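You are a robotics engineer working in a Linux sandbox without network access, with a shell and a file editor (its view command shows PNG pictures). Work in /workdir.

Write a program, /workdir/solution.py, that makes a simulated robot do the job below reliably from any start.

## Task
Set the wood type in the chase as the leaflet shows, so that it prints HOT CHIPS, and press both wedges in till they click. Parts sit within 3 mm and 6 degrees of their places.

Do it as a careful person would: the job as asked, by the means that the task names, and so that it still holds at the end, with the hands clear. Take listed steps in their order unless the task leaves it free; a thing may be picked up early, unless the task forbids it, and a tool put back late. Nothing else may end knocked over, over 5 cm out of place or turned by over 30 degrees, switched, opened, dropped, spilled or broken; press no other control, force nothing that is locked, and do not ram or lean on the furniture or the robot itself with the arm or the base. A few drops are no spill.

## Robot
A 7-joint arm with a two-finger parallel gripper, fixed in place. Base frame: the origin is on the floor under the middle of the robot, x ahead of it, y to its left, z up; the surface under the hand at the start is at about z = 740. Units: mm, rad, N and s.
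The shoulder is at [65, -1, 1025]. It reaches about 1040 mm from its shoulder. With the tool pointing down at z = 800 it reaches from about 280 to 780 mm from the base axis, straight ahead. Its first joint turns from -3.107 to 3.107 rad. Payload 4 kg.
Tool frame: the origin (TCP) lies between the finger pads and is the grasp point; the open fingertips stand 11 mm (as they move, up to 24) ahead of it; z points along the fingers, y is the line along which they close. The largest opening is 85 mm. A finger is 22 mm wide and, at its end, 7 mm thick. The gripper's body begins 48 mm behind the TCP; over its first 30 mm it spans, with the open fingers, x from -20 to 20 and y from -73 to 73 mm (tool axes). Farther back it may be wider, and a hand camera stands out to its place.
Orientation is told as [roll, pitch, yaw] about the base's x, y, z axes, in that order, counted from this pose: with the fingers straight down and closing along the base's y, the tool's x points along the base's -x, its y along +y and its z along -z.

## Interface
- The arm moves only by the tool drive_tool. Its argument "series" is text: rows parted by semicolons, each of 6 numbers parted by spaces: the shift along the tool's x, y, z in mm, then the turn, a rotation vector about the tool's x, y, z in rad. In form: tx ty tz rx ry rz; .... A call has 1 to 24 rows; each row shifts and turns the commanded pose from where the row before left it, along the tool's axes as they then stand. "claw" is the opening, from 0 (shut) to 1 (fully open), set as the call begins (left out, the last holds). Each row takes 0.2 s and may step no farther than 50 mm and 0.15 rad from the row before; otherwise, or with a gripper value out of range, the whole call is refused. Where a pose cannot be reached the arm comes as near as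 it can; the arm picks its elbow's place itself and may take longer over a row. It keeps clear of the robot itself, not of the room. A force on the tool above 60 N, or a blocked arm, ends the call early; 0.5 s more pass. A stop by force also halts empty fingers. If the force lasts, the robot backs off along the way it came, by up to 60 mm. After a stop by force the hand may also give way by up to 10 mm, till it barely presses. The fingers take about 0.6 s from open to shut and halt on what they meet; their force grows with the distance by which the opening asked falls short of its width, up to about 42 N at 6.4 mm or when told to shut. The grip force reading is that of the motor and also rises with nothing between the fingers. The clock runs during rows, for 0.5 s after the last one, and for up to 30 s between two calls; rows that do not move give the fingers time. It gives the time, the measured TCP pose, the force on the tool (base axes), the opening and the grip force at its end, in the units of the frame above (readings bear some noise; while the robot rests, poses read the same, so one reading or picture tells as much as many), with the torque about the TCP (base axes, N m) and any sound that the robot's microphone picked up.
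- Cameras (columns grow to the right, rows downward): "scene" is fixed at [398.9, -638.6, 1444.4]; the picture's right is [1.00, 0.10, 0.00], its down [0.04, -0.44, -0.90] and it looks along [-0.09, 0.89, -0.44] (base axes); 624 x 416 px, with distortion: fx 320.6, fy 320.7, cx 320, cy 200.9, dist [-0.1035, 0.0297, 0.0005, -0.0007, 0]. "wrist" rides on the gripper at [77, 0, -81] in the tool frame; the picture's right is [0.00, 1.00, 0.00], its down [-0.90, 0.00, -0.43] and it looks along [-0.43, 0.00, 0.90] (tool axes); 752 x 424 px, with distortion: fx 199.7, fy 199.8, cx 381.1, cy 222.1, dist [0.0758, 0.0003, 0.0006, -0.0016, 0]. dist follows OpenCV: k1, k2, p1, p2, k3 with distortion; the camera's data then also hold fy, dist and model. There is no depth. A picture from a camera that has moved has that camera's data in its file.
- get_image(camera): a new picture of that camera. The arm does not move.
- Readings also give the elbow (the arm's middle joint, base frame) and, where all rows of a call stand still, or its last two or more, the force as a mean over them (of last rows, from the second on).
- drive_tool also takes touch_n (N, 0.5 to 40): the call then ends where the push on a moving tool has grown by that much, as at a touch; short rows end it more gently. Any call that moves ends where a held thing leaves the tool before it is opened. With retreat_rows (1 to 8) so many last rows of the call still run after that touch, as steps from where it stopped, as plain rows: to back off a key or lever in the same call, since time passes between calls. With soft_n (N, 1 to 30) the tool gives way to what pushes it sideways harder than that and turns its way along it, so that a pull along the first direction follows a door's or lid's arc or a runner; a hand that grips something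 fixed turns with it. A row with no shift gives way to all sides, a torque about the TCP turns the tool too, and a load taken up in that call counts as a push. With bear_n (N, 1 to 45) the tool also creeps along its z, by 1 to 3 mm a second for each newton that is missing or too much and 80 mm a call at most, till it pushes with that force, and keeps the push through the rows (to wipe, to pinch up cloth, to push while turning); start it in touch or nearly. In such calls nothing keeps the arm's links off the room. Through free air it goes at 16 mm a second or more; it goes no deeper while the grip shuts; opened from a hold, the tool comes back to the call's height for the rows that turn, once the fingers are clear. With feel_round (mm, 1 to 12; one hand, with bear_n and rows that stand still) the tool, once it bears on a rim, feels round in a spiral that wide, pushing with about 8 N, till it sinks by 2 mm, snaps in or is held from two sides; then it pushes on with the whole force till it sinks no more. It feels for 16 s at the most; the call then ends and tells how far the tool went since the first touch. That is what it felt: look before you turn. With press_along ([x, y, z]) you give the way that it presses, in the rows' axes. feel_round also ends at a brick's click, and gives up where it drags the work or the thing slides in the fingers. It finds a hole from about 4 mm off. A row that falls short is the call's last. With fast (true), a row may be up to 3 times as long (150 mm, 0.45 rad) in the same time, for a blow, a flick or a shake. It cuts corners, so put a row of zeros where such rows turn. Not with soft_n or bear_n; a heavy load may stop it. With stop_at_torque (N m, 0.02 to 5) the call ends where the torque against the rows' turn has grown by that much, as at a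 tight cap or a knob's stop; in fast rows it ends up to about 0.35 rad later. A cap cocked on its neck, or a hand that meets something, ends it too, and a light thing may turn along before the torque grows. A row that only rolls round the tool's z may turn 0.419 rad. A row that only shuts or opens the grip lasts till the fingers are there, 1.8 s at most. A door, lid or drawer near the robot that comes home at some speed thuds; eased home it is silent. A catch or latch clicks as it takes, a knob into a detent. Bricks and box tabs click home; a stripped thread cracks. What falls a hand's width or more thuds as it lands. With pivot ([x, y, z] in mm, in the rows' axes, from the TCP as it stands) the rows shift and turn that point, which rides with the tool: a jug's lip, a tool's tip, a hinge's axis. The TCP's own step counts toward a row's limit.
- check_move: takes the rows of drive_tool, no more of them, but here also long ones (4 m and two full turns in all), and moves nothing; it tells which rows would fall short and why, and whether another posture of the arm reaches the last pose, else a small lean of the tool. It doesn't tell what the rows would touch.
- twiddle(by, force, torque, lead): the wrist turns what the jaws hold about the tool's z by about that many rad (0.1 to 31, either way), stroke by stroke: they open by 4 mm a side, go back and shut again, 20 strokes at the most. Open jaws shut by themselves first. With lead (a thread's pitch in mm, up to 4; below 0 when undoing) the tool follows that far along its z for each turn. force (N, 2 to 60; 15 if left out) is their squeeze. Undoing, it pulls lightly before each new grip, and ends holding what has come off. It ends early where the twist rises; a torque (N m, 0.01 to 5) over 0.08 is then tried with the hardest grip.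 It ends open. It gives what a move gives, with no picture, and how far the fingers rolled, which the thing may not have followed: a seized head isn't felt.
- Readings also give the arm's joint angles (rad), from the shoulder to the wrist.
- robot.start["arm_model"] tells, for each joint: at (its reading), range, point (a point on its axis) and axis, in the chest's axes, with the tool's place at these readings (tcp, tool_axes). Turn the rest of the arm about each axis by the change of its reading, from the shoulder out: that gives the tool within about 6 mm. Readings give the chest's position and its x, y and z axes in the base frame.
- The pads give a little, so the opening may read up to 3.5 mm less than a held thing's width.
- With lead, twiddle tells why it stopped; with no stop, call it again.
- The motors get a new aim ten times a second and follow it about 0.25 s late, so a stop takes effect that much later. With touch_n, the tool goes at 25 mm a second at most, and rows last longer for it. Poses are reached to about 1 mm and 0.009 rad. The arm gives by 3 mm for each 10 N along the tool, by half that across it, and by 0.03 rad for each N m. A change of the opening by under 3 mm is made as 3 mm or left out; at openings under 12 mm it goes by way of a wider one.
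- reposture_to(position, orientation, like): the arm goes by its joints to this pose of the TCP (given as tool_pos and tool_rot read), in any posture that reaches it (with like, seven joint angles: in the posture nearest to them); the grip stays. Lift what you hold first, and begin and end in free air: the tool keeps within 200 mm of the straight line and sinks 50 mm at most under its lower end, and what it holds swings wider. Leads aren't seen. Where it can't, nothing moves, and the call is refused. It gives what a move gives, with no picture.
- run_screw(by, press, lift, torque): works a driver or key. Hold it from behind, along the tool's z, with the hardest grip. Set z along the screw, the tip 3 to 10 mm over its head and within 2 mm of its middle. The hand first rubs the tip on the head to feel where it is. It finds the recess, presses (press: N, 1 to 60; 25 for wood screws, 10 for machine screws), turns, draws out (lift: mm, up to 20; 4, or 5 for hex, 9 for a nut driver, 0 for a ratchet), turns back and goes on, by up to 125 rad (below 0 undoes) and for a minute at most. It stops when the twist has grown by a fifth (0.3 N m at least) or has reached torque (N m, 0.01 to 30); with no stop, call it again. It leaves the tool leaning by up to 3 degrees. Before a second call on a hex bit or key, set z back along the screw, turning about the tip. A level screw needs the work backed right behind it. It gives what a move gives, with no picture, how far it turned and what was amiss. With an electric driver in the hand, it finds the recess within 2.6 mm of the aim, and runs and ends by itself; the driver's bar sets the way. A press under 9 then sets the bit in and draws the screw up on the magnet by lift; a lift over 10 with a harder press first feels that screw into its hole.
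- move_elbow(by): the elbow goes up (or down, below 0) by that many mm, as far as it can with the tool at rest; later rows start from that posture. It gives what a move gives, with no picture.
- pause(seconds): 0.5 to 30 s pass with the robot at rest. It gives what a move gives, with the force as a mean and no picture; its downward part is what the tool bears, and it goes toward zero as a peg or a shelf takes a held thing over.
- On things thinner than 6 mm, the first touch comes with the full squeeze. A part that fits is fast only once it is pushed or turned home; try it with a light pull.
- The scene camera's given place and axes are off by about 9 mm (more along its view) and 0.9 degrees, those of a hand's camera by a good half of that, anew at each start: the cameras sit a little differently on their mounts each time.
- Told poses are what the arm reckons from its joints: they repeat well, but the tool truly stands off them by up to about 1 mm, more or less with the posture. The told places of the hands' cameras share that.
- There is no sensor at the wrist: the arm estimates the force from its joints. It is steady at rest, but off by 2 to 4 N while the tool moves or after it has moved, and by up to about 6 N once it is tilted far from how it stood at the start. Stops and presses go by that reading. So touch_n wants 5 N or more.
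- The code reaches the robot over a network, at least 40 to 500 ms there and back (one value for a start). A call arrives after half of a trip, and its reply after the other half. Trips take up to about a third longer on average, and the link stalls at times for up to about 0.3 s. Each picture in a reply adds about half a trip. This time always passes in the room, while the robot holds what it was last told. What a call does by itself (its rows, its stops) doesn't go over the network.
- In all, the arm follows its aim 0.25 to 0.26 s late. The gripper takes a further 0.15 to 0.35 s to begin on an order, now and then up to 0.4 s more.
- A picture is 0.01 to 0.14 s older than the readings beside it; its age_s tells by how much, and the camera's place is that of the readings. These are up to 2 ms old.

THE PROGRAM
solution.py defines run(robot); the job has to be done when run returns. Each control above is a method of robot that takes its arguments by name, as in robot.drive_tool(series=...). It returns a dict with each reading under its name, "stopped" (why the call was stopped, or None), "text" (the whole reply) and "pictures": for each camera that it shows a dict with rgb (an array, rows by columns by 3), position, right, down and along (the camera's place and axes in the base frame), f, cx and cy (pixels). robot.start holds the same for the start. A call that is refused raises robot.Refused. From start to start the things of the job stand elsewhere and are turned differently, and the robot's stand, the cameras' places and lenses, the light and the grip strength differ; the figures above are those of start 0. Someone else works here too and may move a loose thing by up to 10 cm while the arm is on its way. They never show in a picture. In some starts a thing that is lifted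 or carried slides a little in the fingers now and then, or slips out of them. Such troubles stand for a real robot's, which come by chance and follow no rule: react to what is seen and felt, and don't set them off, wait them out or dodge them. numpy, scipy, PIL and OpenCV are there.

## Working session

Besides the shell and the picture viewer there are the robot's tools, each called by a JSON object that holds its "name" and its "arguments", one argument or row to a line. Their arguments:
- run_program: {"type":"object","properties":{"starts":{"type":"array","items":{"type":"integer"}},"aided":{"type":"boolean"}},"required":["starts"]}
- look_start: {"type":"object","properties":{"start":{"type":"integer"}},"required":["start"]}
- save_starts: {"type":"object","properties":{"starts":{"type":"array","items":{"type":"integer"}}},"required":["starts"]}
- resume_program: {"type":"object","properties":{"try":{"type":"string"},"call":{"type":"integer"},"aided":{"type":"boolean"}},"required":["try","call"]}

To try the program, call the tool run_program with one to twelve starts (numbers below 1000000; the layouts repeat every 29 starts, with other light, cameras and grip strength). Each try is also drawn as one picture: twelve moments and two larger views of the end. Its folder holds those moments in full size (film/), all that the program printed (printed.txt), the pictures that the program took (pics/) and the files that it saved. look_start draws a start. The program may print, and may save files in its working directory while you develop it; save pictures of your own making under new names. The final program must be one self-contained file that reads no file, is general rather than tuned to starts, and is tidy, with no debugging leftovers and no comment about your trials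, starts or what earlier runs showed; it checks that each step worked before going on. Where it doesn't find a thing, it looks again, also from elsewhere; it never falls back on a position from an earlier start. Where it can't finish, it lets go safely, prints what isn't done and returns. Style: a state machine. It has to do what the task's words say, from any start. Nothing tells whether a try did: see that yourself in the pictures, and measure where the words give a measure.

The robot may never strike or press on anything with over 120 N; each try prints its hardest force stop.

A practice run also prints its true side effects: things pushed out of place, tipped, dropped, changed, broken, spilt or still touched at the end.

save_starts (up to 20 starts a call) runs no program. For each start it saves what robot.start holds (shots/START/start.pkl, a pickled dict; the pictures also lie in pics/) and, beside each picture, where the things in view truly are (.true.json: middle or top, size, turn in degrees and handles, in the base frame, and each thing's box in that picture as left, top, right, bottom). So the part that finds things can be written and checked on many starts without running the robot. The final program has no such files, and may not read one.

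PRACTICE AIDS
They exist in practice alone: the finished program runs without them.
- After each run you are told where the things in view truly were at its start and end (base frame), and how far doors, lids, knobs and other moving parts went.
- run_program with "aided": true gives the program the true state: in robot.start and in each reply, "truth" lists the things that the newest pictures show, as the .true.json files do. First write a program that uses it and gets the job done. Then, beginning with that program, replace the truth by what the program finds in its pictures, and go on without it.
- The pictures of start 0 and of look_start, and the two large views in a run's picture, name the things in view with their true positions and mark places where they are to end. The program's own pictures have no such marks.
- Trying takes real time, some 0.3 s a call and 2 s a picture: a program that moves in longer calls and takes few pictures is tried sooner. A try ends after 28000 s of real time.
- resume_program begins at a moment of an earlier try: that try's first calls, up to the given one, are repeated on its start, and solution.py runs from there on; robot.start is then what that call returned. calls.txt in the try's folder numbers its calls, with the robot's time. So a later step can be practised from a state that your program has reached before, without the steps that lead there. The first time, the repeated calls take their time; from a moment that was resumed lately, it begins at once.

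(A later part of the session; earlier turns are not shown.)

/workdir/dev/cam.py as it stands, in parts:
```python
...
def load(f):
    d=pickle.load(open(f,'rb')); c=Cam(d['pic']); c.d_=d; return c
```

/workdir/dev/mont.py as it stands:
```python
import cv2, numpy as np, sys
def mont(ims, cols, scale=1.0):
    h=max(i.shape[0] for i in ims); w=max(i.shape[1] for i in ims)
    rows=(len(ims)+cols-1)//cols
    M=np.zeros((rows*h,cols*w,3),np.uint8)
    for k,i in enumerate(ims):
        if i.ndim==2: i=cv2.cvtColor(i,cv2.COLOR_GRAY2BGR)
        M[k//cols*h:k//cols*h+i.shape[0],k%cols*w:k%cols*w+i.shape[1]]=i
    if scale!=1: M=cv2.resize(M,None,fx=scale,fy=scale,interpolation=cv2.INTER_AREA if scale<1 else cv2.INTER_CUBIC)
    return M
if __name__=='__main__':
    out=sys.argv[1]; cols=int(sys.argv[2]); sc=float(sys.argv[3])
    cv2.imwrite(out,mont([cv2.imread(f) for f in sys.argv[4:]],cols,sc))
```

View /workdir/dev/m1.png

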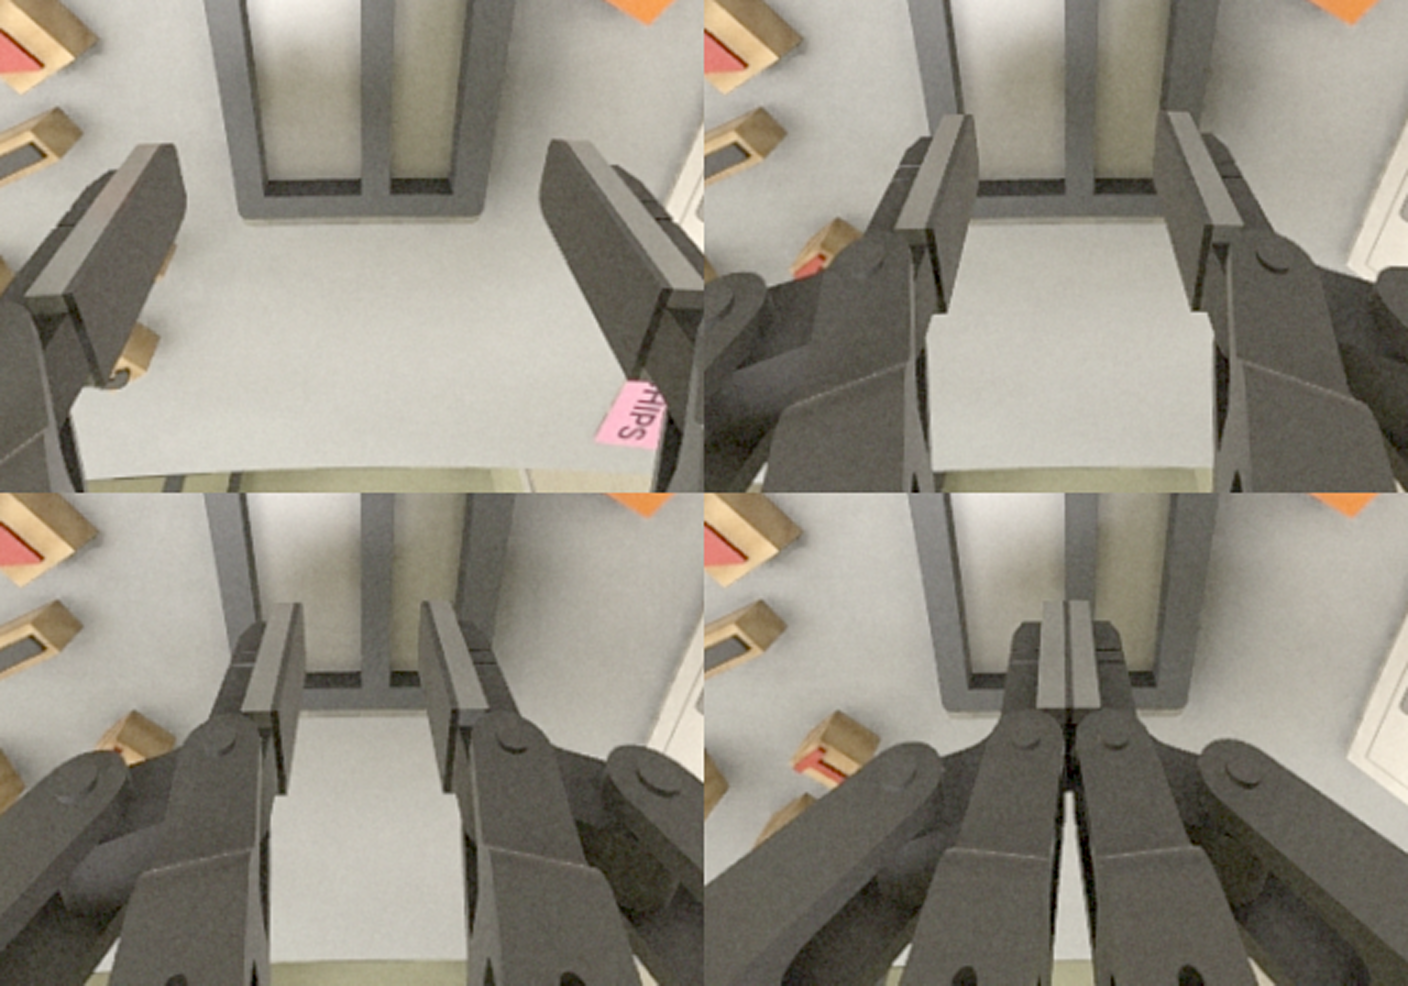

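```bash
mkdir -p /workdir/dev/src; cd /workdir/dev; cat > src/10_base.py <<'E'
"""Sets the wood type HOT CHIPS in the chase and locks both lines with their wedges."""
import cv2
import numpy as np
from scipy.ndimage import map_coordinates
from scipy.optimize import least_squares
from scipy.spatial.transform import Rotation

PI = np.pi
UP = np.array([0.0, 0.0, 1.0])
TOOL_DOWN = np.diag([-1.0, 1.0, -1.0])
TABLE_GUESS = 740.0
FULL_OPENING = 85.0

# The chase. Its frame: origin on the table under the middle of the channels,
# x along them to the right, y towards the narrow channel.
FLOOR, RIM = 8.0, 20.0
INNER_HALF_LENGTH = 83.0
OUTER_HALF = (97.0, 59.7)
PLATE_HALF = (113.0, 63.0)
NARROW, WIDE = (14.6, 45.6), (-45.6, 1.4)


class Trouble(Exception):
    """A step did not work."""


def wrap(angle):
    return (angle + PI) % (2 * PI) - PI


def heading(yaw):
    return np.array([np.cos(yaw), np.sin(yaw), 0.0])


def turn(axis, angle):
    return Rotation.from_euler(axis, angle).as_matrix()


class Frame:
    """A place and three axes (the columns of rot)."""

    def __init__(self, pos, rot=None):
        self.pos = np.array(pos, float)
        self.rot = np.eye(3) if rot is None else np.array(rot, float)

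    @classmethod
    def flat(cls, pos, yaw):
        return cls(pos, turn("z", yaw))

    @property
    def yaw(self):
        return np.arctan2(self.rot[1, 0], self.rot[0, 0])

    def out(self, points):
        return np.asarray(points, float) @ self.rot.T + self.pos

    def into(self, points):
        return (np.asarray(points, float) - self.pos) @ self.rot

    def __mul__(self, other):
        return Frame(self.out(other.pos), self.rot @ other.rot)

    def inverse(self):
        return Frame(-self.pos @ self.rot, self.rot.T)

    def shifted(self, by):
        return Frame(self.pos + by, self.rot)

    def nudged(self, by):
        """Moved by a shift (mm) and a turn (hundredths of a rad) along its own axes."""
        return self * Frame(by[:3], Rotation.from_rotvec(np.asarray(by[3:6]) / 100).as_matrix())

    def angle_to(self, other):
        return Rotation.from_matrix(self.rot.T @ other.rot).magnitude()


def tool_frame(pos, yaw, pitch=0.0, roll=0.0):
    """A tool pose. The camera stands behind the heading yaw; a positive pitch raises it."""
    return Frame(pos, Rotation.from_euler("xyz", [roll, pitch, yaw]).as_matrix() @ TOOL_DOWN)


def tool_angles(frame):
    return Rotation.from_matrix(frame.rot @ TOOL_DOWN).as_euler("xyz")


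def tip_reach(opening):
    """How far the fingertips stand ahead of the TCP."""
    sine = 0.656 - (FULL_OPENING - opening) / 114
    return 11 + 57 * (np.sqrt(1 - sine ** 2) - 0.755)

E
cat > src/20_arm.py <<'E'

class Arm:
    """Drives the tool to poses given in the base frame."""

    WRIST_LIMIT = 2.93

    def __init__(self, robot):
        self.robot = robot
        self.reply = robot.start
        self.aim = self.pose
        self.arrivals = 1
        self.shoulder = np.array(robot.start["arm_model"]["point"][0]) + robot.start["chest position"]

    @property
    def pose(self):
        roll, pitch, yaw = self.reply["tool_rot"]
        return tool_frame(self.reply["tool_pos"], yaw, pitch, roll)

    @property
    def opening(self):
        return self.reply["grip_width"]

    @property
    def force(self):
        return np.array(self.reply["force"])

    def bearing(self, pos):
        return np.arctan2(pos[1] - self.shoulder[1], pos[0] - self.shoulder[0])

    def wrist_angle(self, frame):
        """About where the last joint stands at a pose."""
        wrist = frame.out([0, 0, -310])
        return wrap(PI + tool_angles(frame)[2] - self.bearing(wrist))

    def path(self, start, goal, step, swing=0.14):
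        """Poses from start to goal, turning the way round that the last joint allows."""
        first, last = tool_angles(start), tool_angles(goal)
        change = wrap(last - first)
        if abs(change[2]) > 0.1 or np.linalg.norm(goal.pos - start.pos) > 50:
            now = self.reply["joint angles"][6] if start is self.aim else self.wrist_angle(start)
            wanted = self.wrist_angle(goal) - now + wrap(self.bearing(goal.pos) - self.bearing(start.pos))
            change[2] += 2 * PI * np.round((wanted - change[2]) / (2 * PI))
        count = int(np.ceil(max(np.linalg.norm(goal.pos - start.pos) / step, np.abs(change).sum() / swing, 1)))
        poses = []
        for share in np.arange(1, count + 1) / count:
            roll, pitch, yaw = first + change * share
            poses.append(tool_frame(start.pos + (goal.pos - start.pos) * share, yaw, pitch, roll))
        return poses

    def drive(self, poses, **options):
        """Runs through the poses, one a row. Tells whether it got to the end."""
        for first in range(0, len(poses), 24):
            rows = []
            for pose in poses[first:first + 24]:
                step = self.aim.inverse() * pose
                row = np.r_[step.pos, Rotation.from_matrix(step.rot).as_rotvec()]
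                rows.append(" ".join(f"{value:.5f}" for value in row))
                self.aim = pose
            self.reply = self.robot.drive_tool(series="; ".join(rows), **options)
            if self.reply["stopped"]:
                self.aim, self.arrivals = self.pose, 0
                return False
        return True

    def move(self, *goals, step=40.0, **options):
        """Goes through the goals in straight lines. Tells whether nothing stopped it."""
        poses = []
        for goal in goals:
            poses += self.path(poses[-1] if poses else self.aim, goal, step)
        return self.drive(poses, **options)

    def travel(self, *goals, step=40.0, **options):
        """A move through free air, which has to arrive."""
        if not self.move(*goals, step=step, **options):
            raise Trouble(f"the arm was stopped on its way ({self.reply['stopped']})")
        for _ in range(2):
            pose = self.pose
            far = np.linalg.norm(pose.pos - self.aim.pos) > 2 or pose.angle_to(self.aim) > 0.02
            if far and self.arrivals and self.drive([self.aim] * 2):
                pose = self.pose
                far = np.linalg.norm(pose.pos - self.aim.pos) > 2 or pose.angle_to(self.aim) > 0.02
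            # Rows count from the commanded pose, which a stop resets: the readings tell it anew.
            self.arrivals = 1 if far else min(self.arrivals + 1, 6)
            miss = self.aim.inverse() * pose
            self.aim = self.aim.nudged(np.r_[miss.pos, 100 * Rotation.from_matrix(miss.rot).as_rotvec()] / self.arrivals)
            if not far:
                return
            if np.linalg.norm(pose.pos - goals[-1].pos) > 25 or not self.move(goals[-1], step=step):
                break
        raise Trouble("the arm does not reach its pose")

    def set_opening(self, width):
        self.drive([self.aim], claw=float(np.clip(width / FULL_OPENING, 0, 1)))

E
cat > src/30_view.py <<'E'

class View:
    """One picture of the wrist camera, with the pose that it was taken from."""

    def __init__(self, picture, tool, opening, mount_error):
        self.rgb = np.asarray(picture["rgb"], np.float32) / 255
        self.grey = cv2.GaussianBlur(self.rgb.mean(2), (0, 0), 0.5)
        axes = np.array([picture["right"], picture["down"], picture["along"]], float).T
        self.told = Frame(picture["position"], Rotation.from_matrix(axes).as_matrix())
        self.camera = self.told.nudged(mount_error)
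        self.focal = np.array([picture["f"], picture.get("fy", picture["f"])])
        self.centre = np.array([picture["cx"], picture["cy"]])
        self.dist = np.array(picture.get("dist", np.zeros(5)), float)
        self.tool, self.opening = tool, opening
        self.clear = self.unhidden()

    def project(self, points, camera=None):
        local = (camera or self.camera).into(points)
        depth = np.maximum(local[..., 2], 1e-3)
        x, y = np.clip(local[..., 0] / depth, -3, 3), np.clip(local[..., 1] / depth, -3, 3)
        k1, k2, p1, p2, k3 = self.dist
        r2 = x * x + y * y
        gain = 1 + r2 * (k1 + r2 * (k2 + r2 * k3))
        bent = [x * gain + 2 * p1 * x * y + p2 * (r2 + 2 * x * x), y * gain + p1 * (r2 + 2 * y * y) + 2 * p2 * x * y]
        return np.stack(bent, -1) * self.focal + self.centre

    def unhidden(self):
        """1 where the hand does not hide the room."""
        mask = np.ones(self.grey.shape, np.uint8)
        tip, inner = tip_reach(self.opening), self.opening / 2
        for side in (-1, 1):
            for half_x, (near, far), (low, high) in ((12, (inner - 1, inner + 9), (tip - 38, tip + 1)),
                                                     (13, (inner, inner + 16), (tip - 38, tip - 10)),
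                                                     (20, (min(inner, 10), 75), (-60, tip - 40))):
                corners = [[x, side * y, z] for x in (-half_x, half_x) for y in (near, far) for z in (low, high)]
                outline = cv2.convexHull(self.project(self.tool.out(corners)).round().astype(np.int32))
                cv2.fillConvexPoly(mask, outline, 0)
        return mask

    def sample(self, image, points):
        """The image at points of the room (rows by columns by 3); 0 outside the picture."""
        pixels = self.project(points).astype(np.float32)
        return cv2.remap(image, pixels[..., 0], pixels[..., 1], cv2.INTER_LINEAR)

    def find_edges(self, image, points, tangents, normals, reach):
        """Looks up to reach pixels across each model edge for the steepest rise along its normal.

        Gives the pixels found, the directions across, and the size of each rise (0: none)."""
        pixels = self.project(points)
        along = self.project(points + 0.5 * tangents) - pixels
        along /= np.linalg.norm(along, axis=1, keepdims=True) + 1e-9
        across = np.c_[-along[:, 1], along[:, 0]]
        across *= np.sign(((self.project(points + 0.5 * normals) - pixels) * across).sum(1))[:, None]
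        steps = np.arange(-reach - 1, reach + 1.01, 0.25)
        grid = (pixels[:, None, None] + steps[:, None, None] * across[:, None, None]
                + np.arange(-1.5, 2)[:, None] * along[:, None, None])
        where = [grid[..., 1], grid[..., 0]]
        profile = map_coordinates(image, where, order=1).mean(2)
        seen = map_coordinates(self.clear, where, order=0).all((1, 2))
        rise = profile[:, 8:] - profile[:, :-8]
        best, peak = rise.argmax(1), rise.max(1)
        weight = np.clip(rise - 0.6 * peak[:, None], 0, None) * (abs(np.arange(rise.shape[1]) - best[:, None]) < 8)
        offset = weight @ steps[4:-4] / (weight.sum(1) + 1e-9)
        return pixels + across * offset[:, None], across, peak * seen * (best > 0) * (best < rise.shape[1] - 1)


def plane_grid(frame, half_x, half_y, pitch):
    """Points on a frame's x-y plane: columns go along x, rows along y."""
    x, y = np.meshgrid(np.arange(-half_x, half_x + pitch / 2, pitch), np.arange(-half_y, half_y + pitch / 2, pitch))
    return frame.out(np.stack([x, y, np.zeros_like(x)], -1))

E
cat > src/40_chase.py <<'E'

def spot_chase(view, table):
    """The best match of the dark frame in a picture: its score and pose."""
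    pitch, half = 3.0, 126.0
    below = Frame([*view.camera.pos[:2], table + RIM])
    grid = plane_grid(below, 540, 540, pitch)
    seen = (view.sample(view.clear.astype(np.float32), grid) > 0.99).astype(np.float32)
    image = np.log(view.sample(view.grey, grid) + 0.05) * seen
    best = (-1.0, None)
    for yaw in np.radians(np.arange(0, 360, 4)):
        x, y, _ = np.moveaxis(Frame.flat([0, 0, 0], yaw).into(plane_grid(Frame([0, 0, 0]), half, half, pitch)), -1, 0)
        channel = (abs(x) < INNER_HALF_LENGTH - 3) & np.any([(y > a + 1) & (y < b - 1) for a, b in (NARROW, WIDE)], 0)
        dark = ((abs(x) < OUTER_HALF[0]) & (abs(y) < OUTER_HALF[1]) & ~channel).astype(np.float32)
        window = ((abs(x) < OUTER_HALF[0] + 10) & (abs(y) < OUTER_HALF[1] + 10)).astype(np.float32)
        count, total, squares, dark_count, dark_total = (
            cv2.matchTemplate(a, b, cv2.TM_CCORR)
            for a, b in ((seen, window), (image, window), (image ** 2, window), (seen, dark), (image, dark)))
        enough = count > 0.7 * window.sum()
        count = np.maximum(count, 1)
        spread = np.maximum(squares - total ** 2 / count, 0.02 * count) * np.maximum(dark_count - dark_count ** 2 / count, 1)
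        score = enough * (dark_count * total / count - dark_total) / np.sqrt(spread)
        row, column = np.unravel_index(score.argmax(), score.shape)
        if score[row, column] > best[0]:
            middle = grid[row + window.shape[0] // 2, column + window.shape[1] // 2]
            best = (score[row, column], Frame.flat([*middle[:2], table], yaw))
    return best


def chase_edges(eye):
    """Points, tangents and normals of the chase's dark-to-bright edges seen from eye (chase frame)."""
    inner, (outer_x, outer_y) = INNER_HALF_LENGTH, OUTER_HALF
    sides = [((-outer_x, s * outer_y), (outer_x, s * outer_y), (0, s)) for s in (-1, 1)]
    sides += [((s * outer_x, -outer_y), (s * outer_x, outer_y), (s, 0)) for s in (-1, 1)]
    for low, high in (NARROW, WIDE):
        sides += [((-inner, low), (inner, low), (0, 1)), ((-inner, high), (inner, high), (0, -1)),
                  ((-inner, low), (-inner, high), (1, 0)), ((inner, low), (inner, high), (-1, 0))]
    rows = []
    for start, end, normal in np.array(sides, float):
        height = FLOOR if (eye[:2] - start) @ normal > 0 else RIM
        for share in np.linspace(0.12, 0.88, 20 if normal[1] else 8):
            rows.append([[*(start + (end - start) * share), height], [normal[1], -normal[0], 0], [*normal, 0]])
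    return np.moveaxis(np.array(rows), 1, 0)


def fit_chase(views, chase, mount_error, reaches):
    """Fits the chase's pose and the error of the camera's mount to the edges in the views.

    Gives both, and for each view the share of the edge points that agree."""
    def unpack(values):
        return Frame.flat(chase.pos + values[:3], chase.yaw + values[3] / 100), values[4:]

    def misses(values):
        frame, error = unpack(values)
        return [((view.project(frame.out(points), view.told.nudged(error)) - pixels) * across).sum(1)
                for view, points, pixels, across, _ in found]

    def residuals(values):
        table_miss = (chase.pos[2] + values[2] - TABLE_GUESS) / 2
        return np.concatenate(misses(values) + [values[4:7] / 60, values[7:] / 6, [table_miss / 5]])

    values = np.r_[np.zeros(4), mount_error]
    for reach in reaches:
        frame, error = unpack(values)
        found = []
        for view in views:
            view.camera = view.told.nudged(error)
            view.clear = view.unhidden()
            points, tangents, normals = chase_edges(frame.into(view.camera.pos))
            pixels, across, rise = view.find_edges(view.grey, frame.out(points), tangents @ frame.rot.T,
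                                                   normals @ frame.rot.T, reach)
            good = rise > 0.05
            found.append((view, points[good], pixels[good], across[good], len(points)))
        values = least_squares(residuals, values, loss="cauchy", f_scale=reach / 5).x
    frame, error = unpack(values)
    for view in views:
        view.camera = view.told.nudged(error)
    return frame, error, [(abs(miss) < 1).sum() / entry[4] for miss, entry in zip(misses(values), found)]

E
cat > t2.py <<'E'
import glob,pickle,time
for f in sorted(glob.glob('src/[1-4]*.py')): exec(open(f).read())
for s in range(29):
    d=pickle.load(open(f'../shots/{s}/start.pkl','rb')); r,p,y=d['tool_rot']
    v=View(d['pictures']['wrist'],tool_frame(d['tool_pos'],y,p,r),85,np.zeros(6)); t=time.time()
    sc,c=spot_chase(v,740)
    print(s,round(float(sc),2),c.pos.round(),round(np.degrees(c.yaw)),round(time.time()-t,1),d['joint angles'][::2])
E
python3 t2.py
```

```text
0 0.74 [354. 487. 740.] -44 0.7 [1.325, -0.08, 0.024, 1.738]
1 0.8 [402. 454. 740.] -44 0.7 [0.693, -0.019, 0.007, 2.429]
2 0.71 [426. 416. 740.] -44 0.6 [1.162, 0.016, -0.005, 1.995]
3 0.66 [436. 398. 740.] -44 0.7 [-0.831, -1.7, 0.808, 2.306]
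4 0.6 [321. 526. 740.] -48 0.7 [0.283, -0.394, 0.182, 2.471]
5 0.79 [362. 489. 740.] -44 0.7 [0.944, -0.026, 0.007, 2.168]
6 0.75 [356. 420. 740.] -44 0.7 [1.196, 0.003, -0.002, 1.951]
7 0.45 [446. 409. 740.] -44 0.7 [-0.449, -0.934, 0.501, 2.642]
8 0.73 [458. 508. 740.] -44 0.7 [0.438, -0.225, 0.063, 2.478]
9 0.74 [384. 384. 740.] -44 0.7 [1.393, -0.01, 0.0, 1.74]
10 0.7 [353. 482. 740.] -44 0.6 [1.449, 0.033, -0.01, 1.724]
11 0.75 [356. 490. 740.] -44 0.7 [0.733, -0.131, 0.058, 2.274]
12 0.71 [428. 483. 740.] -44 0.7 [0.03, -0.525, 0.133, 2.585]
13 0.73 [486. 474. 740.] -44 0.7 [1.272, -0.091, 0.03, 1.778]
14 0.68 [330. 437. 740.] -44 0.7 [-0.009, -0.667, 0.209, 2.452]
15 0.66 [389. 450. 740.] -44 0.7 [1.23, -0.019, 0.007, 1.89]
16 0.74 [464. 455. 740.] -44 0.7 [1.082, 0.023, -0.009, 2.082]
17 0.68 [431. 416. 740.] -44 0.7 [0.913, -0.031, 0.009, 2.197]
18 0.77 [495. 420. 740.] -44 0.7 [0.59, -0.105, 0.047, 2.452]
19 0.72 [438. 342. 740.] -44 0.7 [0.25, -0.485, 0.218, 2.375]
20 0.43 [ 790. -352.  740.] 124 0.7 [-0.41, -0.942, 0.489, 2.618]
21 0.75 [466. 454. 740.] -44 0.7 [0.052, -0.536, 0.134, 2.553]
22 0.77 [390. 516. 740.] -44 0.7 [0.604, -0.082, 0.037, 2.463]
23 0.76 [397. 380. 740.] -44 0.7 [1.141, 0.007, -0.003, 2.009]
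24 0.75 [325. 454. 740.] -44 0.7 [0.023, -0.607, 0.197, 2.503]
25 0.67 [491. 418. 740.] -44 0.7 [1.052, -0.042, 0.014, 2.046]
26 0.74 [390. 447. 740.] -44 0.7 [-0.419, -0.934, 0.429, 2.602]
27 0.69 [473. 450. 740.] -44 0.7 [0.319, -0.375, 0.183, 2.44]
28 0.73 [365. 488. 740.] -44 0.7 [1.016, 0.108, -0.045, 2.236]
```

```bash
cd /workdir/dev; cat > src/90_main.py <<'E'

class Typesetter:
    def __init__(self, robot):
        self.robot = robot
        self.arm = Arm(robot)
        self.mount_error = np.zeros(6)
        self.chase = None

    def look(self):
        picture = self.robot.get_image(camera="wrist")["pictures"]["wrist"]
        return View(picture, self.arm.pose, self.arm.opening, self.mount_error)

    def at_chase(self, x, y, z, yaw=0.0, pitch=0.0, roll=0.0):
        return tool_frame(self.chase.out([x, y, z]), self.chase.yaw + yaw, pitch, roll)

    def find_chase(self):
        arm = self.arm
        view = View(self.robot.start["pictures"]["wrist"], arm.pose, arm.opening, self.mount_error)
        score, chase = spot_chase(view, TABLE_GUESS)
        first = arm.bearing(arm.pose.pos)
        for swing in (0, 0.6, -0.6, 1.2, -1.2):
            if score > 0.55:
                break
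            place = arm.shoulder * [1, 1, 0] + 430 * heading(first + swing) + (TABLE_GUESS + 320) * UP
            arm.travel(tool_frame(place, first + swing - 0.6))
            score, chase = spot_chase(self.look(), TABLE_GUESS)
        self.chase = chase

    def calibrate(self):
        arm = self.arm
        arm.travel(self.at_chase(0, -30, 290, 0.5), claw=1.0)
        views = []
        for stand in ((0, -20, 200, 0.5), (0, 0, 100, 0.9), (0, 0, 100, 0), (-60, -10, 95, 0), (50, 0, 110, 0, 0.4),
                      (0, 0, 100, -PI / 2), (-90, -30, 150, -PI / 2), (90, -30, 150, -PI / 2),
                      (0, 0, 100, -PI), (60, -10, 95, -PI), (30, 0, 130, -PI, -0.35)):
            arm.travel(self.at_chase(*stand))
            views.append(self.look())
            if len(views) == 1:
                score, self.chase = spot_chase(views[0], TABLE_GUESS)
                print(score)
            if len(views) in (1, 3, 6, 11):
                self.chase, self.mount_error, shares = fit_chase(views, self.chase, self.mount_error, (8, 5, 3, 2))
                print(self.chase.pos.round(2), np.degrees(self.chase.yaw).round(2), self.mount_error.round(2), np.round(shares, 2), arm.reply["joint angles"])
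        self.views = views
E
cat > hook_collect.py <<'E'

import pickle
def run(robot):
    job=Typesetter(robot); arm=job.arm; shots=[]; T={t['name']:t for t in robot.start['truth']}
    def look(tag='cal'):
        r=robot.get_image(camera='wrist'); p=r['pictures']['wrist']
        for t in r['truth']: T[t['name']]=t
        shots.append(dict(tag=tag,pic=p,truth=r['truth'],pos=arm.reply['tool_pos'],rot=arm.reply['tool_rot'],w=arm.opening))
        return View(p,arm.pose,arm.opening,job.mount_error)
    job.look=look
    job.find_chase(); job.calibrate()
    for x in (0,-150,-300,150,300):
        arm.travel(job.at_chase(x,-40,200,-PI/2)); look('survey')
    for n,t in list(T.items()):
        if not('block' in n or 'wedge' in n): continue
        t=T[n]; c=np.array(t['centre']); c[2]=740
        opts=[np.radians(t['yaw'])+k*PI for k in (0,1)] if 'block' in n else [np.radians(t['yaw'])+k*PI/2 for k in (0,1,2,3)]
        opts=[y for y in opts if abs(arm.wrist_angle(tool_frame(c,y)))<2.8]
        opts.sort(key=lambda y:-heading(y)@job.chase.rot[:,1])
        for y in opts[:1 if 'block' in n else 2]:
            f=tool_frame(c+65*UP+(25*heading(y) if job.chase.into(c)[1]<30 else 0),y)
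            try:
                arm.travel(arm.aim.shifted(UP*(880-arm.aim.pos[2])),f.shifted(UP*75),f); look(n)
            except Trouble as e: print(n,e,arm.reply['text'])
    arm.travel(arm.aim.shifted(UP*100))
    pickle.dump(dict(shots=shots,chase=(job.chase.pos,job.chase.yaw),err=job.mount_error),open('data.pkl','wb'))
    print({n:(job.chase.into(t['centre']).round()[:2].tolist(),t['yaw']) for n,t in T.items() if 'block' not in n and 'wedge' not in n and 'lid' not in n and 'stack' not in n})
E
cat src/*.py hook_collect.py > ../solution.py
```

```text
(no output)
```

{"name": "run_program", "arguments": {
  "starts": [3,6,11],
  "aided": true
}}

```text
start 3: the program ran to its end; ended at 107 s after 64 calls; force stops 0; side effects: none; picture: runs/007_start3/film.png
truly, at the start (base frame, mm): chip picture block middle [305.0, 280.0, 752.0], turned 83.0 degrees; small letter t block middle [560.0, 192.0, 752.0], turned 65.0 degrees; small letter o block middle [214.0, 677.0, 752.0], turned 165.0 degrees; small letter h block middle [149.0, 569.0, 752.0], turned 145.0 degrees; large letter s block middle [542.0, 457.0, 752.0], turned 20.0 degrees; large letter p block middle [132.0, 469.0, 752.0], turned 148.0 degrees; large letter i block middle [430.0, 197.0, 752.0], turned 12.0 degrees; large letter h block middle [294.0, 618.0, 752.0], turned 15.0 degrees; large letter c block middle [524.0, 261.0, 752.0], turned 176.0 degrees; short wedge middle [247.0, 333.0, 748.0], turned -65.0 degrees; long wedge middle [390.0, 312.0, 748.0], turned -142.0 degrees
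truly, at the end (base frame, mm): chip picture block middle [305.0, 280.0, 752.0], turned 83.0 degrees; small letter t block middle [560.0, 192.0, 752.0], turned 65.0 degrees; small letter o block middle [214.0, 677.0, 752.0], turned 165.0 degrees; small letter h block middle [149.0, 569.0, 752.0], turned 145.0 degrees; large letter s block middle [542.0, 457.0, 752.0], turned 20.0 degrees; large letter p block middle [132.0, 469.0, 752.0], turned 148.0 degrees; large letter i block middle [430.0, 197.0, 752.0], turned 12.0 degrees; large letter h block middle [294.0, 618.0, 752.0], turned 15.0 degrees; large letter c block middle [524.0, 261.0, 752.0], turned 176.0 degrees; short wedge middle [247.0, 333.0, 748.0], turned -65.0 degrees; long wedge middle [390.0, 312.0, 748.0], turned -142.0 degrees; title type leaflet middle [590.0, 625.0, 873.0], turned -40.0 degrees; proof card middle [779.0, 362.0, 741.0], turned -52.0 degrees
0.41885316
[431.49 412.16 739.66] -45.48 [ -0.04   5.43 -15.34   1.77  -2.19  -0.61] [0.96] [0.262, 0.909, -1.199, 1.339, 0.836, 1.436, 1.456]
[433.44 419.24 739.77] -46.59 [  4.95   1.23 -15.04   0.68  -1.71   1.74] [0.96 0.88 0.79] [0.358, 1.016, -1.009, 1.367, 0.871, 1.225, 0.911]
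[433.47 418.88 740.44] -44.86 [  2.59  -0.26 -15.04  -0.17  -0.52  -0.99] [0.96 0.88 0.79 0.54 0.89 0.85] [0.525, 0.881, -0.614, 1.344, 0.527, 1.08, -0.454]
[433.4  418.86 739.91] -45.04 [  2.68  -0.32 -14.56  -0.09  -0.61  -0.68] [0.96 0.89 0.79 0.54 0.89 0.85 0.88 0.88 0.82 0.65 0.95] [0.367, 0.846, -0.457, 1.299, -0.009, 1.089, -1.464]
{'title type leaflet': ([-35.0, 256.0], -40.0), 'proof card': ([284.0, 204.0], -52.0), 'ink tin': ([289.0, 325.0], -45.0)}

start 6: the program ran to its end; ended at 122 s after 67 calls; force stops 0; side effects: none; picture: runs/007_start6/film.png
truly, at the start (base frame, mm): chip picture block middle [249.0, 326.0, 752.0], turned 168.0 degrees; small letter t block middle [368.0, 241.0, 752.0], turned 86.0 degrees; small letter o block middle [127.0, 613.0, 752.0], turned -120.0 degrees; small letter h block middle [209.0, 414.0, 752.0], turned 173.0 degrees; large letter s block middle [398.0, 170.0, 752.0], turned 82.0 degrees; large letter p block middle [149.0, 376.0, 752.0], turned -26.0 degrees; large letter i block middle [292.0, 266.0, 752.0], turned -19.0 degrees; large letter h block middle [185.0, 527.0, 752.0], turned -113.0 degrees; large letter c block middle [317.0, 157.0, 752.0], turned -38.0 degrees; short wedge middle [94.0, 555.0, 748.0], turned -148.0 degrees; long wedge middle [420.0, 520.0, 748.0], turned -166.0 degrees; title type leaflet middle [503.0, 645.0, 873.0], turned -47.0 degrees; tube lid middle [11.0, 633.0, 748.0], turned -45.0 degrees; tube lid middle [-52.0, 571.0, 748.0], turned -45.0 degrees
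truly, at the end (base frame, mm): chip picture block middle [249.0, 326.0, 752.0], turned 168.0 degrees; small letter t block middle [368.0, 241.0, 752.0], turned 86.0 degrees; small letter o block middle [127.0, 613.0, 752.0], turned -120.0 degrees; small letter h block middle [209.0, 414.0, 752.0], turned 173.0 degrees; large letter s block middle [398.0, 170.0, 752.0], turned 82.0 degrees; large letter p block middle [149.0, 376.0, 752.0], turned -26.0 degrees; large letter i block middle [292.0, 266.0, 752.0], turned -19.0 degrees; large letter h block middle [185.0, 527.0, 752.0], turned -113.0 degrees; large letter c block middle [317.0, 157.0, 752.0], turned -38.0 degrees; short wedge middle [94.0, 555.0, 748.0], turned -148.0 degrees; long wedge middle [420.0, 520.0, 748.0], turned -166.0 degrees; title type leaflet middle [503.0, 645.0, 873.0], turned -47.0 degrees; proof card middle [709.0, 362.0, 741.0], turned -52.0 degrees; ink tin middle [797.0, 443.0, 762.0], turned -45.0 degrees; tube lid middle [73.0, 695.0, 748.0], turned -45.0 degrees
0.52003443
[356.32 421.71 740.21] -44.42 [ 0.03 -3.38  7.63  0.39 -0.13 -0.06] [0.96] [1.021, 0.529, 0.098, 1.501, -0.054, 1.121, 1.958]
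[362.35 418.63 739.92] -45.69 [-0.38  2.32 10.71  0.49 -0.78  2.15] [0.95 0.89 0.79] [1.096, 0.702, 0.229, 1.557, -0.188, 0.904, 1.562]
[362.44 418.83 738.35] -45.15 [-0.57  0.97 12.28  0.2  -0.46  1.33] [0.94 0.92 0.78 0.71 0.93 0.87] [1.318, 0.768, 0.646, 1.562, -0.529, 0.993, 0.258]
[362.46 418.88 738.81] -45.0 [-1.03  0.83 11.89  0.03 -0.26  1.13] [0.93 0.94 0.79 0.7  0.95 0.87 0.83 0.88 0.86 0.74 0.88] [1.169, 0.808, 0.855, 1.576, -0.958, 1.3, -0.812]
{'title type leaflet': ([-61.0, 259.0], -47.0), 'proof card': ([285.0, 205.0], -52.0), 'ink tin': ([290.0, 324.0], -45.0)}

start 11: the program ran to its end; ended at 109 s after 67 calls; force stops 0; side effects: none; picture: runs/007_start11/film.png
truly, at the start (base frame, mm): chip picture block middle [447.0, 264.0, 752.0], turned -137.0 degrees; small letter t block middle [350.0, 283.0, 752.0], turned -124.0 degrees; small letter o block middle [297.0, 411.0, 752.0], turned 61.0 degrees; small letter h block middle [279.0, 636.0, 752.0], turned -163.0 degrees; large letter s block middle [552.0, 324.0, 752.0], turned 63.0 degrees; large letter p block middle [198.0, 382.0, 752.0], turned -33.0 degrees; large letter i block middle [285.0, 333.0, 752.0], turned 75.0 degrees; large letter h block middle [179.0, 499.0, 752.0], turned 56.0 degrees; large letter c block middle [609.0, 357.0, 752.0], turned -53.0 degrees; short wedge middle [161.0, 749.0, 748.0], turned -91.0 degrees; long wedge middle [560.0, 427.0, 748.0], turned -147.0 degrees; title type leaflet middle [477.0, 725.0, 873.0], turned -48.0 degrees; proof card middle [709.0, 433.0, 741.0], turned -52.0 degrees
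truly, at the end (base frame, mm): chip picture block middle [447.0, 264.0, 752.0], turned -137.0 degrees; small letter t block middle [350.0, 283.0, 752.0], turned -124.0 degrees; small letter o block middle [297.0, 411.0, 752.0], turned 61.0 degrees; small letter h block middle [279.0, 636.0, 752.0], turned -163.0 degrees; large letter s block middle [552.0, 324.0, 752.0], turned 63.0 degrees; large letter p block middle [198.0, 382.0, 752.0], turned -33.0 degrees; large letter i block middle [285.0, 333.0, 752.0], turned 75.0 degrees; large letter h block middle [179.0, 499.0, 752.0], turned 56.0 degrees; large letter c block middle [609.0, 357.0, 752.0], turned -53.0 degrees; short wedge middle [161.0, 749.0, 748.0], turned -91.0 degrees; long wedge middle [560.0, 427.0, 748.0], turned -147.0 degrees; proof card middle [709.0, 433.0, 741.0], turned -52.0 degrees; ink tin middle [797.0, 514.0, 762.0], turned -45.0 degrees; title type leaflet middle [477.0, 725.0, 873.0], turned -48.0 degrees
0.53567123
[353.98 489.24 740.3 ] -44.64 [-0.02 -4.73 11.92  0.71  0.16  0.08] [0.94] [0.986, 0.663, -0.087, 1.258, 0.056, 1.222, 1.803]
[359.43 488.26 740.1 ] -48.51 [ 3.6   0.6  14.17  1.19 -1.89  6.46] [0.94 0.9  0.76] [1.049, 0.806, 0.047, 1.321, -0.044, 1.016, 1.365]
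[359.54 488.66 740.56] -44.94 [ 0.27 -1.35 14.18  0.17  0.32  0.73] [0.93 0.9  0.68 0.7  0.88 0.78] [1.274, 0.843, 0.487, 1.326, -0.405, 1.068, -0.012]
[359.6  488.76 740.01] -44.94 [-0.07 -1.24 14.54  0.32  0.54  0.8 ] [0.93 0.9  0.76 0.7  0.88 0.79 0.86 0.85 0.84 0.8  0.74] [1.145, 0.843, 0.691, 1.377, -0.888, 1.283, -1.038]
short wedge the arm does not reach its pose clock: 90.4
tool_pos: [212.3, 702.0, 879.8]
tool_rot: [0.007, -0.002, -0.494]
force: [1.3, -0.2, 1.0]
mean force: [1.39, -0.29, 0.99]
wrist_torque: [0.07, 0.11, -0.07]
grip_width: 85.1
finger_force: 0.0
joint angles: [1.358, 1.326, 0.126, 0.04, -0.12, 1.77, 1.295]
elbow: [151.0, 397.9, 1126.0]
joints allow a turn about the tool's z of: [4.363, -1.745]
chest position: [0.1, 0.2, 1024.8]
chest axes: [[1.0, 0.0, 0.0], [0.0, 1.0, 0.0], [0.0, 0.0, 1.0]]
short wedge the arm does not reach its pose clock: 94.0
tool_pos: [205.3, 705.5, 879.7]
tool_rot: [0.012, 0.006, -0.82]
force: [0.0, -1.2, 0.7]
mean force: [-0.16, -1.26, 0.69]
wrist_torque: [0.22, 0.02, 0.03]
grip_width: 85.1
finger_force: 0.1
joint angles: [1.37, 1.33, 0.272, 0.026, -0.267, 1.775, 0.96]
elbow: [147.1, 400.0, 1123.0]
joints allow a turn about the tool's z of: [4.014, -2.094]
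chest position: [0.1, 0.2, 1024.8]
chest axes: [[1.0, 0.0, 0.0], [0.0, 1.0, 0.0], [0.0, 0.0, 1.0]]
{'title type leaflet': ([-84.0, 250.0], -48.0), 'proof card': ([287.0, 207.0], -52.0), 'ink tin': ([292.0, 327.0], -45.0)}
```

```bash
cd /workdir/dev; cat > common.py <<'E'
import glob,pickle,time,sys,json
from mont import mont
for f in sorted(glob.glob('/workdir/dev/src/*.py')): exec(compile(open(f).read(),f,'exec'))
def load(run):
    d=pickle.load(open(f'/workdir/runs/{run}/data.pkl','rb')); V=[]; T={}
    for s in d['shots']:
        r,p,y=s['rot']; v=View(s['pic'],tool_frame(s['pos'],y,p,r),s['w'],d['err']); v.tag=s['tag']; v.truth={t['name']:t for t in s['truth'] or []}; T.update(v.truth); V.append(v)
    return V,T,Frame.flat(*d['chase'])
def u8(a,g=1): return (np.clip(a,0,1)**g*255).astype(np.uint8)[...,::-1].copy() if a.ndim==3 else (np.clip(a,0,1)*255).astype(np.uint8)
E
cat > t3.py <<'E'
from common import *
ims=[]
for run in ('007_start3','007_start11'):
    V,T,ch=load(run)
    for v in sorted(V,key=lambda v:v.tag):
        if 'block' in v.tag:
            t=T[v.tag]; f=Frame.flat([*t['centre'][:2],763],np.radians(t['yaw']))
            ims.append(u8(v.sample(v.rgb,plane_grid(f,40 if 'chip' in v.tag else 24,29,.15)))[::-1])
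row=lambda a:np.hstack(a)
A=[row(ims[1:6]),row(ims[10:15]),row([ims[0]]+ims[6:9]),row([ims[9]]+ims[15:18])]
cv2.imwrite('m1.png',mont(A,1,.9))
E
python3 t3.py
```

```text
(no output)
```

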